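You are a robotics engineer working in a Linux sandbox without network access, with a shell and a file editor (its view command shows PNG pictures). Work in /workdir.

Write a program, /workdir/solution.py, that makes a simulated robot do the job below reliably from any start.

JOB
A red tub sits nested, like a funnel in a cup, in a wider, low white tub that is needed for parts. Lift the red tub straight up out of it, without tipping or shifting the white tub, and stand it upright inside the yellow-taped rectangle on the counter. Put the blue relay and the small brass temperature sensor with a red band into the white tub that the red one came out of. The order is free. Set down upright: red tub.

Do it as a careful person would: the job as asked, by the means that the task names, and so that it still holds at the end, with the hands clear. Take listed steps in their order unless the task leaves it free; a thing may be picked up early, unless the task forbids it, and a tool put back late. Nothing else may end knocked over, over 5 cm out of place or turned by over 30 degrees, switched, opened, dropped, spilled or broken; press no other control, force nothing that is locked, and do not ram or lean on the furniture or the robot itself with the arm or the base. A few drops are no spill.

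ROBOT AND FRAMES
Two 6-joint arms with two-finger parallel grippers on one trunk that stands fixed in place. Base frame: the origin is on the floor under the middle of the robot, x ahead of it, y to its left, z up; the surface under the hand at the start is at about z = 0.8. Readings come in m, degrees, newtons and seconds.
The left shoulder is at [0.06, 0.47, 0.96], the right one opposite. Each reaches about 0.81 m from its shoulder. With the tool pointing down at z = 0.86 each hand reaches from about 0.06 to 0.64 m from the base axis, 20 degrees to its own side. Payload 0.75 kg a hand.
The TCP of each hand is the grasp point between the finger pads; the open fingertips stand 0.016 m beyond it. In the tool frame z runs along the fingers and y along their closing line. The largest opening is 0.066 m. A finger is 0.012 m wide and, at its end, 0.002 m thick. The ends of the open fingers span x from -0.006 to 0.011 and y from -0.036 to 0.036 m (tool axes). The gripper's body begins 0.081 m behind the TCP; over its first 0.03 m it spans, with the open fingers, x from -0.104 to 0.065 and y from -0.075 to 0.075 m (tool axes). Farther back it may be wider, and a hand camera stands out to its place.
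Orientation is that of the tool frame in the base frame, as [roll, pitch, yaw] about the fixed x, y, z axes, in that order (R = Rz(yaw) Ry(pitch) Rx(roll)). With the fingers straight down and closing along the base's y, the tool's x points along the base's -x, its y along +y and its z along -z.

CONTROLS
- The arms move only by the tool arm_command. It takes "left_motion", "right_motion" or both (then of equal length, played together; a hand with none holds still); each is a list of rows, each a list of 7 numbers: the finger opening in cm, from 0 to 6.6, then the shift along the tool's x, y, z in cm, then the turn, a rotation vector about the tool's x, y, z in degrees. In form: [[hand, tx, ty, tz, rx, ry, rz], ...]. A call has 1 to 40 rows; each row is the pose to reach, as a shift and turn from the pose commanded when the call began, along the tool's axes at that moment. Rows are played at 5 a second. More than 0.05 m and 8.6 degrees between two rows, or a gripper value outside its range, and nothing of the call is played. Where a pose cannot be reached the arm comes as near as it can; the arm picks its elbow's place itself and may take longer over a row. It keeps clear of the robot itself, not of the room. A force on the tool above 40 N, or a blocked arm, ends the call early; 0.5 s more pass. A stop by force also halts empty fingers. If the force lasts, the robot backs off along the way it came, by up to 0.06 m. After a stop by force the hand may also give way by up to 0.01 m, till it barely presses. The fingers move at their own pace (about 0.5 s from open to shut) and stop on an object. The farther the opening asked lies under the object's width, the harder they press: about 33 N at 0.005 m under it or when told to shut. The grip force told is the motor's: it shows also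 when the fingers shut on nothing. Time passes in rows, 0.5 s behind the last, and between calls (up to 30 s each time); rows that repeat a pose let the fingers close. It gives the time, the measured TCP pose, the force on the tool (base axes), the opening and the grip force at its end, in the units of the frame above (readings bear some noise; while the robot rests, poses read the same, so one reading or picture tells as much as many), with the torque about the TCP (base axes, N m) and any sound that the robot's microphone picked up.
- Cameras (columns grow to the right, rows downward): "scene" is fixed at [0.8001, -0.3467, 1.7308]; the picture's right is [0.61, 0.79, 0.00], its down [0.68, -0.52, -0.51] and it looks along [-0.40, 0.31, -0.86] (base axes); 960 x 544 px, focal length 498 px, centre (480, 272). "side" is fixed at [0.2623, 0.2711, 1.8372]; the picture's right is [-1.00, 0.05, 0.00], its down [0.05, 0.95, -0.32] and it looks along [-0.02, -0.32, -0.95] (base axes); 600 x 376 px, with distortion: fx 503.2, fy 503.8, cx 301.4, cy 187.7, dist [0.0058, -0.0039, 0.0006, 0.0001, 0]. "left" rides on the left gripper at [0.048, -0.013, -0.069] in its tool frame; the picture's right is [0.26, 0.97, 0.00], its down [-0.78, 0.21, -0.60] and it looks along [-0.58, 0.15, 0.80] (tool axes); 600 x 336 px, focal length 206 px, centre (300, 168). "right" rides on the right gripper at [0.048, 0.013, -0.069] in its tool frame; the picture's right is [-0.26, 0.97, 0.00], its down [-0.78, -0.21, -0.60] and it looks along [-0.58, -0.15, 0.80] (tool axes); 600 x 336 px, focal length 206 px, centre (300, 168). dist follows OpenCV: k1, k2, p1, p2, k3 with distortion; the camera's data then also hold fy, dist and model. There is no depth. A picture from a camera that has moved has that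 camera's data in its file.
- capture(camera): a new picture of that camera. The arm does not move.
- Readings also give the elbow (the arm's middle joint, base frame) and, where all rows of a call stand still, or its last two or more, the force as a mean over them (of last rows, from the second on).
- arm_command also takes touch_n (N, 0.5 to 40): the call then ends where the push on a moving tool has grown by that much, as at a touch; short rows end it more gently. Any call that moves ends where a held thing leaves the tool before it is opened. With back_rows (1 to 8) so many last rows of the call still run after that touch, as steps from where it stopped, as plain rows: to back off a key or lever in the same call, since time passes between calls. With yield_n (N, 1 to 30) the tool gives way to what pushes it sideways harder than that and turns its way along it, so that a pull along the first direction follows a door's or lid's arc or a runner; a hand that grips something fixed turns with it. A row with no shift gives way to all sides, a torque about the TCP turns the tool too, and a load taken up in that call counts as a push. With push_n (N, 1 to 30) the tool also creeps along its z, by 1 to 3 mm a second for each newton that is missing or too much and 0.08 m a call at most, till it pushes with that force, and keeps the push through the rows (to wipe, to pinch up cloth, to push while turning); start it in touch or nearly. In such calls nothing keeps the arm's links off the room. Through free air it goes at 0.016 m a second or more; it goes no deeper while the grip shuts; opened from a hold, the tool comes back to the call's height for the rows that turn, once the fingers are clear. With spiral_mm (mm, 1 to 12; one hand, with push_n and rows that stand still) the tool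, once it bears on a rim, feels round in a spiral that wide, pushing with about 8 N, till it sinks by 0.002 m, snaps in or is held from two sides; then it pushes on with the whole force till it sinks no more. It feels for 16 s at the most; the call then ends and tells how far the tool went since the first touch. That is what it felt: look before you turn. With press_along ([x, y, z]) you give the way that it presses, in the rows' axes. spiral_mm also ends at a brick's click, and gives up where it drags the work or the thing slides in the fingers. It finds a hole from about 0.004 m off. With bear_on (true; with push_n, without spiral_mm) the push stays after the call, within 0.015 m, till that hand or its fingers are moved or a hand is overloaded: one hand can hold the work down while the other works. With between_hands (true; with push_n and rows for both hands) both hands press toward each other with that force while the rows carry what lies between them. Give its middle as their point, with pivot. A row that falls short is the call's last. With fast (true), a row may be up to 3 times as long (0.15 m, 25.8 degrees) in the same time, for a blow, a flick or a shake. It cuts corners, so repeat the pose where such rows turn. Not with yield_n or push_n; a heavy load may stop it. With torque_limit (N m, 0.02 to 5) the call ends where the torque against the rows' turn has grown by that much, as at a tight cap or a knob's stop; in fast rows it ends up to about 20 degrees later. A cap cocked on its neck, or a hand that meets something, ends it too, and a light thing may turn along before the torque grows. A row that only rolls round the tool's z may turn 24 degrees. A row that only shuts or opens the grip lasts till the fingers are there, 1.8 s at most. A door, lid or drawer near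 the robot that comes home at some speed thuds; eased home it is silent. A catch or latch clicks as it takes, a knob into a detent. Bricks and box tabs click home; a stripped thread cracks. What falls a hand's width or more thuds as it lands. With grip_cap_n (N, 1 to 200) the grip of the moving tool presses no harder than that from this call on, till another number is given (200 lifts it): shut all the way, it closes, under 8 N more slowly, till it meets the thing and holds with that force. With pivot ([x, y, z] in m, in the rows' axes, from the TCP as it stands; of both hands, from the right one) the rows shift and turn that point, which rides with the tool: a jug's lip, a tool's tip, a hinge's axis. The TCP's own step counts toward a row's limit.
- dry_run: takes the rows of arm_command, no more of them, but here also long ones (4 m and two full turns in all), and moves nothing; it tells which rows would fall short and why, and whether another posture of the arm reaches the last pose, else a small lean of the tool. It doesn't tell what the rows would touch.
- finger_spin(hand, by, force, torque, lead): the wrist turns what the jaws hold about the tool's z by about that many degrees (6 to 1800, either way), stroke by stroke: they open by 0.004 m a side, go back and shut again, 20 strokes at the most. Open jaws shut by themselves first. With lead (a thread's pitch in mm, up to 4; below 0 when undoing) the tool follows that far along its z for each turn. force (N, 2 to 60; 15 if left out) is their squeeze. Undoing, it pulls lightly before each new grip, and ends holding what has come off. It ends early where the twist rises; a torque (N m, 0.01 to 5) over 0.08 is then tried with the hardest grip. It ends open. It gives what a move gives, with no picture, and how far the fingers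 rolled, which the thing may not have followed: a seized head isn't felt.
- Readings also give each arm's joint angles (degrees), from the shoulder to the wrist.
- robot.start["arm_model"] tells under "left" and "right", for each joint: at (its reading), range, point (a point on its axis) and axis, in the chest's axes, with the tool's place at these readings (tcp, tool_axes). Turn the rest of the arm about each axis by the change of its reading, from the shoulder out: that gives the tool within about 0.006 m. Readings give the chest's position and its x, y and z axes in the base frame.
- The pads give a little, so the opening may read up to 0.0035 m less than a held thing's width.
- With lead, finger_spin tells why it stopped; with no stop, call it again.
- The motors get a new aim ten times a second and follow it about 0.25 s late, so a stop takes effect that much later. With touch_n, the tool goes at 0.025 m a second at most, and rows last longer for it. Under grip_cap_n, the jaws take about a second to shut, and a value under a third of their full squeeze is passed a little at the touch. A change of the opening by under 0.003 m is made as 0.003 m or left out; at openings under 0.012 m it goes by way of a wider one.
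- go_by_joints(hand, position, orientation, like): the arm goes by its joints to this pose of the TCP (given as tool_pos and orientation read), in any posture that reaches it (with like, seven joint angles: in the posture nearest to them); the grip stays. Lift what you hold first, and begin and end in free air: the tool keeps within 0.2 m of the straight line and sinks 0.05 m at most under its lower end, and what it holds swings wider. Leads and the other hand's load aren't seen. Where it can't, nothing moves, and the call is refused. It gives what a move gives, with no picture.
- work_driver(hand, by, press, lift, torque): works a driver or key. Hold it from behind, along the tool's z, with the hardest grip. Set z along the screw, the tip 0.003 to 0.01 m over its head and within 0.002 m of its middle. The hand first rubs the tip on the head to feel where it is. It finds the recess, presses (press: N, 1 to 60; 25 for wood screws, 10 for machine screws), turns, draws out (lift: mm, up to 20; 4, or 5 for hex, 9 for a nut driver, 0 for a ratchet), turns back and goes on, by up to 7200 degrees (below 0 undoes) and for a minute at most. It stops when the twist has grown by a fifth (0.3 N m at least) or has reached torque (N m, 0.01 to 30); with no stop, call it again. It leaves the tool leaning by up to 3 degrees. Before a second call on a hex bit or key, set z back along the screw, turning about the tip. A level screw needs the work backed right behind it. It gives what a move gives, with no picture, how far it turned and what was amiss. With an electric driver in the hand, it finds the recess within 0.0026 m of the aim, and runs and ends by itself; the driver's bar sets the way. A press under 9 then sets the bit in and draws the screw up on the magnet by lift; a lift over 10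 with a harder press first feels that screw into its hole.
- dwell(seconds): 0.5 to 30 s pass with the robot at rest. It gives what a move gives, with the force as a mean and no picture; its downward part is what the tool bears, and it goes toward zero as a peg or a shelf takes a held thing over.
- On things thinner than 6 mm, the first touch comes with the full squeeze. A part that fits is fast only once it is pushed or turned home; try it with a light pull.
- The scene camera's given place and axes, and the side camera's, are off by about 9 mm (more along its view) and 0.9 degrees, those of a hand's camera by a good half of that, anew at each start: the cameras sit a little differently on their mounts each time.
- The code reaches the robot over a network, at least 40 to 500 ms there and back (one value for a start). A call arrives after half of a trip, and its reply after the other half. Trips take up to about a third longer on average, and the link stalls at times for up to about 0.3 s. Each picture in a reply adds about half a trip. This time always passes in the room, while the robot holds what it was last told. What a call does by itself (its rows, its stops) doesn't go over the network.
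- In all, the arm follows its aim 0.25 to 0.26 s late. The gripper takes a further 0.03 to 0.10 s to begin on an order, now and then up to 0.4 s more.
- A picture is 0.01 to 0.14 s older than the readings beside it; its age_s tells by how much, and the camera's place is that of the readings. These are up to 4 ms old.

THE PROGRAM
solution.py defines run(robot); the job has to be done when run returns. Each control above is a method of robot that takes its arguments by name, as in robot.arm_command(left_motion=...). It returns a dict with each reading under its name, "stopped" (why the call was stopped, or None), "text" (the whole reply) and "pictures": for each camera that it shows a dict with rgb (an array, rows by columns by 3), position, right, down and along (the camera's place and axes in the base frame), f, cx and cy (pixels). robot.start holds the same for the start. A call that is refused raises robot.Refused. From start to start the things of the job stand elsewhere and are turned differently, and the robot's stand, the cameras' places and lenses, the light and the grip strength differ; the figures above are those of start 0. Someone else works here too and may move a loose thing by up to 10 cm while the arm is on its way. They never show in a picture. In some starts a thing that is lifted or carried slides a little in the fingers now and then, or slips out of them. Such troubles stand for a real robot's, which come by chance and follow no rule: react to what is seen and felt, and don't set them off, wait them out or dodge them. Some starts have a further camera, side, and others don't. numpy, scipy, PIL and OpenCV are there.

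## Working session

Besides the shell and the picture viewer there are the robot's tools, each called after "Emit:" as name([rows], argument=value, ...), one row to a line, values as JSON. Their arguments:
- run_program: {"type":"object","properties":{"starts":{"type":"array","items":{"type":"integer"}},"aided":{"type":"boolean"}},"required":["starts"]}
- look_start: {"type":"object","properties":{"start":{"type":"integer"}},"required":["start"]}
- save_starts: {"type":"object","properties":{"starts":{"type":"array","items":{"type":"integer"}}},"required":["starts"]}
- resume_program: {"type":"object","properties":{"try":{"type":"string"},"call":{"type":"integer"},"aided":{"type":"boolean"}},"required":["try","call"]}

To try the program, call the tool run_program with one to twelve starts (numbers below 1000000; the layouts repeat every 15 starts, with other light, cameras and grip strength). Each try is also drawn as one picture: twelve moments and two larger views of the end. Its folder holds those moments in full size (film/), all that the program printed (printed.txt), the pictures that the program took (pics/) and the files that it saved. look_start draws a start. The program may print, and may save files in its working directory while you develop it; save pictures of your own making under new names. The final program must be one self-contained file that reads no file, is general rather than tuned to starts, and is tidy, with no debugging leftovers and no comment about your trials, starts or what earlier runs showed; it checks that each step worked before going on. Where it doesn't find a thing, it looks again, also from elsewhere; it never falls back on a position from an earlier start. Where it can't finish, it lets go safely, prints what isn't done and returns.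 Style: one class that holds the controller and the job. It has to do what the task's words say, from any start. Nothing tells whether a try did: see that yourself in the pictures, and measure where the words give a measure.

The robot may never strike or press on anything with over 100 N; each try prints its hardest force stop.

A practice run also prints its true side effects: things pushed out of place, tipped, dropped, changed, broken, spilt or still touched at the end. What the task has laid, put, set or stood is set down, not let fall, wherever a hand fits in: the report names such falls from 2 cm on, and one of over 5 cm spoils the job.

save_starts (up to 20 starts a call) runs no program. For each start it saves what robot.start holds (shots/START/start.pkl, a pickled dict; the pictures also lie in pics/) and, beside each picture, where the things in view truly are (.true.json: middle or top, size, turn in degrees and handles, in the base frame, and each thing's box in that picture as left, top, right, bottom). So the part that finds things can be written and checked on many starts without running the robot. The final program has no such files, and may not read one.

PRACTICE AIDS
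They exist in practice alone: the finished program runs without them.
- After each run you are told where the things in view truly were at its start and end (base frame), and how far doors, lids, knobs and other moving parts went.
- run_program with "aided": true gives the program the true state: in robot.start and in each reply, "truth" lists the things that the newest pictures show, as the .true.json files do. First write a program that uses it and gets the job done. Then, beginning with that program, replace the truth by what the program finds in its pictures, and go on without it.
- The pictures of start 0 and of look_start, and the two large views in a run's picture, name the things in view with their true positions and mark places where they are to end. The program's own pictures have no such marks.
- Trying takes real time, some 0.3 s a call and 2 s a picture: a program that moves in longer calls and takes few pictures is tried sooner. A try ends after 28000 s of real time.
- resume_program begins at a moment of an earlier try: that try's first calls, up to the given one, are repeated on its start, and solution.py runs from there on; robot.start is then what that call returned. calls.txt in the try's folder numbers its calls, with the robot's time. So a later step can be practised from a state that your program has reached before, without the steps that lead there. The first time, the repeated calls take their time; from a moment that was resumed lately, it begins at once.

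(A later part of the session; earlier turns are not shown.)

```bash
cd /workdir && cat src/a_head.py
```

```text
"""Lift the red tub out of the white one, stand it in the taped rectangle, and put the
blue relay and the temperature sensor into the white tub.

Lengths are in metres and angles in radians unless a name or a comment says otherwise.
"""
from types import SimpleNamespace

import cv2
import numpy as np
from scipy.ndimage import map_coordinates
from scipy.optimize import least_squares, minimize
from scipy.spatial.transform import Rotation

HANDS = ("left", "right")
UP = np.array([0.0, 0.0, 1.0])
DEG = np.pi / 180

# The arm: waist, shoulder and elbow, then a spherical wrist.
UPPER_ARM = np.array([0.0596, 0.0, 0.3])
FOREARM = 0.3
WRIST_TO_TCP = 0.1998
JOINT_LOW = np.radians([-100, -60, 33, -110, 14, -168])
JOINT_HIGH = np.radians([100, 66, 165, 110, 120, 168])
# How far friction leaves each joint from its aim while it turns forward and backward.
LAG_FORWARD = np.radians([-0.15, -0.8, -0.5, -0.1, -0.27, -0.15])
LAG_BACKWARD = np.radians([0.2, 1.2, 0.6, 0.1, 0.27, 0.15])

# The fingers, in the tool frame, with y counted outward from half the opening.
WIDE_OPEN = 0.066
TIP = np.array([0.0023, 0.0, 0.016])
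FINGER_EDGES = np.array([[[7.1, 1.7, 16.0], [14.5, 18.0, -20.7]],
                         [[-23.3, 5.8, -40.7], [-2.6, 0.0, 16.0]],
                         [[-2.6, 0.0, 16.0], [7.1, 0.0, 16.0]]]) / 1000
FINGER = np.array([[[-2.6, 0, 16], [7.1, 0, 16], [7.1, 1.7, 16], [-2.6, 1.7, 16]],
                   [[-27.4, 7, -52], [20.8, 7, -52], [20.8, 32, -52], [-27.4, 32, -52]]]) / 1000

# The things of the job.
COUNTER = 0.8
TAPE_HALF = np.array([0.125, 0.09])
TAPE_WIDTH = 0.01
RED_RADIUS, RED_HEIGHT, RED_WALL = 0.037, 0.085, 0.002
WHITE_RADIUS, WHITE_FOOT, WHITE_HEIGHT, WHITE_FLOOR = 0.049, 0.043, 0.067, 0.004


class TubJob:
    """The controller of both arms and the job that it does."""

    def __init__(self, robot):
        self.robot = robot
        self.reading = robot.start
        self.arms = {}
        for hand in HANDS:
            shoulder = np.add(robot.start["chest position"], robot.start["arm_model"][hand]["point"][1])
            self.arms[hand] = SimpleNamespace(
                shoulder=shoulder, opening=WIDE_OPEN, aim=None, calibrated=False,
                lag_forward=LAG_FORWARD.copy(), lag_backward=LAG_BACKWARD.copy(),
                # Joint offsets (6), shift of the base (3), camera mount (6), edge blur (1).
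                errors=np.zeros(16), finger_edges=[], tape_edges=[])
            self.arms[hand].aim = self.read_joints(hand)
        self.fixed = {name: np.zeros(7) for name in robot.start["pictures"] if name not in HANDS}
        self.tape = None
        self.places = {}

    # ------------------------------------------------------------------ geometry

    @staticmethod
    def turn(vector):
        """The rotation matrix of a rotation vector."""
        return cv2.Rodrigues(np.array(vector, float))[0]

    @staticmethod
    def heading(angle):
        return np.array([np.cos(angle), np.sin(angle), 0.0])

    @classmethod
    def pointing(cls, yaw, lean=(0.0, 0.0)):
        """Tool axes with the fingers down and the camera facing yaw, the tips leaning along lean."""
        return cls.turn([lean[1], -lean[0], 0]) @ cls.turn(UP * yaw) @ np.diag([-1.0, 1.0, -1.0])

    @classmethod
    def placed(cls, points, place):
        """Points of a thing in the base frame, for its place (x, y, z of its foot, yaw)."""
        return points @ cls.turn(UP * place[3]).T + place[:3]

    @staticmethod
    def ring(radius, height, count=48):
        angles = np.arange(count) * 2 * np.pi / count
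        return np.c_[radius * np.cos(angles), radius * np.sin(angles), np.full(count, height)]

    # ---------------------------------------------------------------- kinematics

    def forward(self, hand, q):
        axes = self.turn([0, 0, q[0]]) @ self.turn([0, q[1], 0])
        point = self.arms[hand].shoulder + axes @ UPPER_ARM
        axes = axes @ self.turn([0, q[2], 0])
        point = point + axes[:, 2] * FOREARM
        axes = axes @ self.turn([0, 0, q[3]]) @ self.turn([0, q[4], 0]) @ self.turn([0, 0, q[5]])
        return point + axes[:, 2] * WRIST_TO_TCP, axes

    def inverse(self, hand, point, axes):
        wrist = point - axes[:, 2] * WRIST_TO_TCP - self.arms[hand].shoulder
        upper, crank = np.linalg.norm(UPPER_ARM), np.arctan2(UPPER_ARM[0], UPPER_ARM[2])
        bend = np.arccos(np.clip((wrist @ wrist - upper**2 - FOREARM**2) / (2 * upper * FOREARM), -1, 1))
        waist = np.arctan2(wrist[1], wrist[0])
        shoulder = (np.arctan2(np.hypot(*wrist[:2]), wrist[2]) - crank
                    - np.arctan2(FOREARM * np.sin(bend), upper + FOREARM * np.cos(bend)))
        rest = (self.turn([0, 0, waist]) @ self.turn([0, shoulder + bend + crank, 0])).T @ axes
        return np.array([waist, shoulder, bend + crank, np.arctan2(rest[1, 2], rest[0, 2]),
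                         np.arccos(np.clip(rest[2, 2], -1, 1)), np.arctan2(rest[2, 1], -rest[2, 0])])

    def read_joints(self, hand):
        axes = Rotation.from_euler("xyz", self.reading[hand + "_orientation"], degrees=True).as_matrix()
        return self.inverse(hand, np.array(self.reading[hand + "_tool_pos"]), axes)

    def true_pose(self, hand, q=None, errors=None):
        """Where the tool truly is at these joint readings, by the arm's calibration."""
        q = self.read_joints(hand) if q is None else q
        errors = self.arms[hand].errors if errors is None else errors
        point, axes = self.forward(hand, q + errors[:6])
        return point + errors[6:9], axes

    def joints_for(self, hand, point, axes):
        errors = self.arms[hand].errors
        return self.inverse(hand, point - errors[6:9], axes) - errors[:6]

    def reaches(self, hand, point, axes, margin=0.0):
        q = self.joints_for(hand, point, axes)
        return bool(np.all(q >= JOINT_LOW + margin) and np.all(q <= JOINT_HIGH - margin))

    def bearing(self, hand, point):
        """The direction from a hand's shoulder to a point."""
        way = point[:2] - self.arms[hand].shoulder[:2]
        return np.arctan2(way[1], way[0])

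    def within_reach(self, hand, point, axes):
        """These tool axes, leant outward by as little as it takes to reach the point."""
        outward = np.cross(self.heading(self.bearing(hand, point)), UP)
        for lean in np.arange(0, 62, 2) * DEG:
            leant = self.turn(outward * lean) @ axes
            if self.reaches(hand, point, leant):
                return leant
        raise RuntimeError(f"the {hand} hand does not reach {np.round(point, 3)}")

    # -------------------------------------------------------------------- motion

    def call(self, control, **arguments):
        reply = getattr(self.robot, control)(**arguments)
        if "time" in reply:
            self.reading = reply
        return reply

    def gap(self, hand):
        return self.reading[hand + "_finger_gap"]

    def play(self, hand, path, learn=True):
        """Follow a path of joint angles, aiming each joint past its goal by what friction takes."""
        arm = self.arms[hand]
        start = reached = self.read_joints(hand)
        lag, way = start - arm.aim, np.zeros(6)
        for first in range(0, len(path), 40):
            origin, axes = self.forward(hand, arm.aim)
            rows = []
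            for q in path[first:first + 40]:
                moves = abs(q - reached) > 0.06 * DEG
                way = np.where(moves, np.sign(q - reached), way)
                lag = np.where(moves, np.where(way > 0, arm.lag_forward, arm.lag_backward), lag)
                reached = np.where(moves, q, reached)
                point, goal = self.forward(hand, q - lag)
                rows.append(np.r_[arm.opening * 100, (point - origin) @ axes * 100,
                                  Rotation.from_matrix(axes.T @ goal).as_rotvec(degrees=True)].tolist())
            reply = self.call("arm_command", **{hand + "_motion": rows})
            arm.aim = q - lag
            if reply["stopped"] or np.max(abs(self.read_joints(hand) - q)) > 3 * DEG:
                arm.aim = self.read_joints(hand)
                return False
        if learn:
            miss = np.clip(self.read_joints(hand) - q, -0.5 * DEG, 0.5 * DEG)
            arm.lag_forward += 0.6 * miss * (way > 0)
            arm.lag_backward += 0.6 * miss * (way < 0)
        return True

    def move(self, hand, point, axes, speed=0.1, straight=True, learn=True):
        """Ease the tool to a pose, in a straight line or else by its joints. False if it was stopped."""
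        start, goal = self.read_joints(hand), self.joints_for(hand, point, axes)
        origin, origin_axes = self.true_pose(hand)
        swing = Rotation.from_matrix(axes @ origin_axes.T).as_rotvec()
        count = 2 + int(max(np.linalg.norm(point - origin) / (0.2 * speed), np.max(abs(goal - start)) / (3.2 * DEG),
                            np.linalg.norm(swing) / (3.2 * DEG)))
        shares = np.r_[0.5 - 0.5 * np.cos(np.pi * np.arange(1, count + 1) / count), 1]
        if straight:
            path = [self.joints_for(hand, origin + (point - origin) * share, self.turn(swing * share) @ origin_axes)
                    for share in shares]
        else:
            path = [start + (goal - start) * share for share in shares]
        return self.play(hand, path, learn)

    def settle(self, hand, point, axes, speed=0.06, within=0.0015):
        """Move to a pose and take up what is left of the way."""
        for _ in range(3):
            if not self.move(hand, point, axes, speed):
                return False
            if np.linalg.norm(self.true_pose(hand)[0] - point) < within:
                break
        return True

    def set_fingers(self, hand, opening):
        self.arms[hand].opening = opening
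        self.call("arm_command", **{hand + "_motion": [[opening * 100, 0, 0, 0, 0, 0, 0]] * 4})

    def park(self, hand):
        point = self.arms[hand].shoulder + [0.26, 0.0, 0.1]
        self.move(hand, point, self.pointing(0.0), 0.13, straight=False)

    # ------------------------------------------------------------------- cameras

    def look(self, name):
        """A new picture with its camera; a hand camera's place is kept in the tool frame too."""
        picture = self.call("capture", camera=name)["pictures"][name]
        axes = Rotation.from_matrix(np.array([picture[key] for key in ("right", "down", "along")]).T).as_matrix()
        view = SimpleNamespace(name=name, rgb=np.asarray(picture["rgb"], np.float32),
                               focal=np.array([picture["f"], picture.get("fy", picture["f"])]),
                               centre=np.array([picture["cx"], picture["cy"]]) - 0.5,
                               given=(np.array(picture["position"], float), axes))
        if name in HANDS:
            view.joints, view.gap = self.read_joints(name), self.gap(name)
            point, tool = self.forward(name, view.joints)
            view.given = ((view.given[0] - point) @ tool, tool.T @ axes)
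        view.pose = self.camera_pose(view)
        return view

    def mount(self, view, errors):
        return view.given[0] + errors[:3], self.turn(errors[3:6]) @ view.given[1]

    def camera_pose(self, view, errors=None):
        if view.name not in HANDS:
            return self.mount(view, self.fixed[view.name] if errors is None else errors)
        errors = self.arms[view.name].errors if errors is None else errors
        point, tool = self.true_pose(view.name, view.joints, errors)
        place, axes = self.mount(view, errors[9:15])
        return point + tool @ place, tool @ axes

    @staticmethod
    def project(view, points, pose=None):
        place, axes = view.pose if pose is None else pose
        local = (points - place) @ axes
        return local[..., :2] / np.maximum(local[..., 2:], 0.004) * view.focal + view.centre

    @staticmethod
    def on_level(view, pixels, height):
        """Where the rays through these pixels come down to a height."""
        place, axes = view.pose
        rays = (pixels - view.centre) / view.focal @ axes.T[:2] + axes[:, 2]
        return place + rays * (height - place[2]) / np.minimum(rays[..., 2:], -0.01)

    @staticmethod
    def sample(image, pixels):
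        return map_coordinates(image, [pixels[..., 1], pixels[..., 0]], order=1, mode="nearest")

    @classmethod
    def find_edges(cls, image, pixels, normals, reach, contrast):
        """The steepest fall of the image along each normal, and whether there is a clear one."""
        steps = np.arange(-reach - 1, reach + 1.01, 0.25)
        profile = cls.sample(image, pixels[:, None] + steps[:, None] * normals[:, None])
        fall, steps = profile[:, :-8] - profile[:, 8:], steps[4:-4]
        best, peak = steps[fall.argmax(1)], fall.max(1)
        weight = np.maximum(fall - 0.6 * peak[:, None], 0) * (abs(steps - best[:, None]) < 2.1) + 1e-9
        shift = (weight * steps).sum(1) / weight.sum(1)
        inside = np.all((pixels > 3) & (pixels < np.array(image.shape[::-1]) - 4), axis=1)
        return pixels + shift[:, None] * normals, inside & (peak > contrast) & (abs(best) < reach)

    def normals(self, view, points, tangents, pose=None):
        along = self.project(view, points + 1e-4 * tangents, pose) - self.project(view, points, pose)
        return along[:, ::-1] * [-1, 1] / (np.linalg.norm(along, axis=1, keepdims=True) + 1e-12)

    def unhidden(self, view):
        """1 where the picture is not covered by the hand's own fingers."""
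        covered = np.zeros(view.rgb.shape[:2], np.uint8)
        if view.name in HANDS:
            pose = self.mount(view, self.arms[view.name].errors[9:15])
            finger = np.vstack([*FINGER, FINGER[1] + [0.002, 0, -0.015]]) + [0, view.gap / 2, 0]
            for side in (-1, 1):
                corners = self.project(view, finger * [1, side, 1], pose)
                cv2.fillConvexPoly(covered, cv2.convexHull(np.int32(np.round(corners))), 1)
        return 1 - np.float32(cv2.dilate(covered, np.ones((7, 7), np.uint8)))

    @staticmethod
    def coloured(view, hue, spread, saturation, value):
        """Pixels within spread of a hue (degrees), at least so saturated and so bright."""
        hsv = cv2.cvtColor(view.rgb / 255, cv2.COLOR_RGB2HSV)
        off = abs((hsv[..., 0] - hue + 180) % 360 - 180)
        return np.uint8((off < spread) & (hsv[..., 1] > saturation) & (hsv[..., 2] > value))

    @staticmethod
    def blobs(mask, smallest):
        """The pixels (column, row) of each connected patch of a mask."""
        count, labels, stats, _ = cv2.connectedComponentsWithStats(mask)
        return [np.argwhere(labels == label)[:, ::-1].astype(float)
                for label in range(1, count) if stats[label, cv2.CC_STAT_AREA] >= smallest]

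    # --------------------------------------------------------------- calibration

    def tape_pixels(self, view):
        return self.coloured(view, 50, 16, 0.45, 0.35)

    def tape_distance(self, points, tape):
        """Signed distance of points on the counter from the middle line of the tape."""
        local = (points - tape[:3]) @ self.turn(UP * tape[3])
        return np.max(abs(local[..., :2]) - (TAPE_HALF - TAPE_WIDTH / 2), axis=-1)

    def find_tape(self, view):
        """The place of the taped rectangle, or None."""
        best, best_count = None, 0
        patches = [self.on_level(view, blob, COUNTER) for blob in self.blobs(self.tape_pixels(view), 30)]
        patches = [patch for patch in patches if 0.1 < np.ptp(patch, axis=0).max() < 0.36]
        for index, patch in enumerate(patches):
            for other in patches[index:]:
                points = patch if other is patch else np.vstack([patch, other])
                middle, size, angle = cv2.minAreaRect(np.float32(points[:, :2]))
                tape = np.r_[middle, COUNTER, (angle + 90 * (size[0] < size[1])) * DEG]
                near = abs(self.tape_distance(points, tape)) < 0.015
                fits = np.all(abs(np.sort(size)[::-1] / (2 * TAPE_HALF) - 1) < 0.15) and near.mean() > 0.75
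                if fits and near.sum() > best_count:
                    best, best_count = tape, near.sum()
        return best

    def tape_outline(self):
        """Points and tangents along the outer and inner edge of the tape."""
        points, tangents = [], []
        for half, sense in ((TAPE_HALF, 1), (TAPE_HALF - TAPE_WIDTH, -1)):
            corners = self.placed(np.array([[1, 1, 0], [-1, 1, 0], [-1, -1, 0], [1, -1, 0]]) * [*half, 0], self.tape)
            for first, second in zip(corners, np.roll(corners, -1, axis=0)):
                points.append(first + (second - first) * np.linspace(0.08, 0.92, 20)[:, None])
                tangents.append(np.tile(sense * (second - first) / np.linalg.norm(second - first), (20, 1)))
        return np.vstack(points), np.vstack(tangents)

    def measure_tape(self, view):
        """The tape's edges in a picture as (view, points, pixels, normals), or None if too little shows."""
        pixels = np.argwhere(self.tape_pixels(view))[:, ::-1].astype(float)
        pixels = pixels[abs(self.tape_distance(self.on_level(view, pixels, COUNTER), self.tape)) < 0.07]
        if len(pixels) < 100:
            return None
        pixels = pixels[::1 + len(pixels) // 600]
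        trial = SimpleNamespace(**vars(view))

        def shifted(change):
            return view.pose[0] + change[:3], self.turn(change[3:]) @ view.pose[1]

        def off_tape(change):
            trial.pose = shifted(change)
            distance = self.tape_distance(self.on_level(trial, pixels, COUNTER), self.tape)
            return np.r_[np.arctan(distance / scale), change[:3] / 0.01, change[3:] / 0.1]

        change = np.zeros(6)
        for scale in (0.04, 0.015, 0.008):
            change = least_squares(off_tape, change, x_scale=0.01, max_nfev=25).x
        pose = shifted(change)
        points, tangents = self.tape_outline()
        expected, normals = self.project(view, points, pose), self.normals(view, points, tangents, pose)
        found, clear = self.find_edges(view.rgb @ np.float32([0.5, 0.5, -1]), expected, normals, 3, 25)
        clear &= self.sample(self.unhidden(view), found) > 0.99
        return (view, points[clear], found[clear], normals[clear]) if clear.sum() > 60 else None

    def edge_misfit(self, edges, pose, blur):
        """Softly limited distances in pixels between measured edges and their model."""
        view, points, pixels, normals = edges
        miss = ((self.project(view, points, pose) - pixels) * normals).sum(1) + 100 * blur
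        return miss / (1 + 4 * miss**2) ** 0.25

    def calibrate_fixed(self, view):
        """Line a fixed camera up with the tape."""
        edges = self.measure_tape(view)
        if edges is not None:
            spread = np.r_[[0.008] * 3, [0.7 * DEG] * 3, 0.01]
            self.fixed[view.name] = least_squares(
                lambda errors: np.r_[self.edge_misfit(edges, self.camera_pose(view, errors), errors[6]),
                                     0.5 * errors / spread], np.zeros(7), x_scale=0.01).x
            view.pose = self.camera_pose(view)

    @staticmethod
    def finger_outline(gap):
        """Points and tangents along the edges by which the hand camera sees the fingers."""
        points, tangents = [], []
        for side in (-1, 1):
            for (first, second), shares in zip(FINGER_EDGES, (np.linspace(0.03, 0.8, 14), np.linspace(0, 0.97, 24),
                                                              np.linspace(0.2, 0.75, 4))):
                points.append((first + (second - first) * shares[:, None] + [0, gap / 2, 0]) * [1, side, 1])
                tangents.append(np.tile(side * (second - first) * [1, side, 1], (len(shares), 1)))
        return np.vstack(points), np.vstack(tangents)

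    def measure_fingers(self, hand, views):
        """Find how the camera sits on its mount from the dark fingers' outline. False if it is unclear."""
        arm = self.arms[hand]
        shifts = np.mgrid[-14:15, -14:15, -14:15].reshape(3, -1).T / 1000
        score = np.zeros(len(shifts))
        for view in views:
            points, tangents = self.finger_outline(view.gap)
            normals = self.normals(view, points, tangents, view.given)
            light = cv2.GaussianBlur(16 * np.sqrt(view.rgb.max(2) + 4), (0, 0), 1.5)
            pixels = self.project(view, points - shifts[:, None], view.given)
            step = self.sample(light, pixels - 3 * normals) - self.sample(light, pixels + 3 * normals)
            score += np.clip(step, -20, 60).mean(1)
        arm.errors[9:15] = np.r_[shifts[score.argmax()], 0, 0, 0]
        for reach in (7, 4, 3):
            arm.finger_edges, shares = [], []
            for view in views:
                pose = self.mount(view, arm.errors[9:15])
                points, tangents = self.finger_outline(view.gap)
                normals = self.normals(view, points, tangents, pose)
                found, clear = self.find_edges(view.rgb.mean(2), self.project(view, points, pose), normals, reach, 10)
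                arm.finger_edges.append((view, points[clear], found[clear], normals[clear]))
                shares.append(clear.mean())
            self.fit_arm(hand)
        return np.mean(shares) > 0.6

    def fit_arm(self, hand):
        """Fit the arm's errors to all edges of the fingers and the tape that its camera has measured."""
        arm = self.arms[hand]
        spread = np.r_[np.radians([1, 0.5, 0.5, 3, 3, 3]), 0.01, 0.01, 0.004, [0.005] * 3, [0.4 * DEG] * 3, 0.01]

        def misfit(errors):
            fingers = [self.edge_misfit(edges, self.mount(edges[0], errors[9:15]), 0) for edges in arm.finger_edges]
            tape = [self.edge_misfit(edges, self.camera_pose(edges[0], errors), errors[15]) for edges in arm.tape_edges]
            return np.concatenate(fingers + tape + [0.5 * errors / spread])

        arm.errors = least_squares(misfit, arm.errors, x_scale=0.01, max_nfev=40).x

    def calibrate(self, hand):
        """Find the true pose of a hand and its camera from its own fingers and from the tape."""
        arm = self.arms[hand]
        inward = -np.sign(arm.shoulder[1])
        for bearing in (20 * DEG * inward, -10 * DEG * inward, 40 * DEG * inward):
            outward = self.heading(bearing)
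            arm.opening = 0.03
            self.move(hand, arm.shoulder + 0.45 * outward + 0.17 * UP, self.pointing(bearing, 60 * DEG * outward),
                      0.13, straight=False)
            narrow = self.look(hand)
            self.set_fingers(hand, WIDE_OPEN)
            if self.measure_fingers(hand, [narrow, self.look(hand)]):
                break
        else:
            raise RuntimeError(f"the {hand} camera does not show its fingers")
        bearing = self.bearing(hand, self.tape)
        distance = np.linalg.norm(self.tape[:2] - arm.shoulder[:2])
        for swing, yaw, height in ((0, 0, 0.28), (15, -40, 0.2), (-15, 40, 0.22), (25, -75, 0.17)):
            swing, yaw = (swing * DEG * inward, yaw * DEG * inward) if distance < 0.7 else (swing * DEG / 2 * inward, yaw * DEG / 3 * inward)
            outward = self.heading(bearing + swing)
            point = np.r_[arm.shoulder[:2], COUNTER + height] + min(distance - 0.1, 0.55) * outward
            self.move(hand, point, self.within_reach(hand, point, self.pointing(bearing + yaw)), 0.13, straight=False)
            edges = self.measure_tape(self.look(hand))
            if edges is not None:
                arm.tape_edges.append(edges)
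                self.fit_arm(hand)
        if len(arm.tape_edges) < 2:
            raise RuntimeError(f"the {hand} camera does not find the taped rectangle")
        arm.calibrated = True
```

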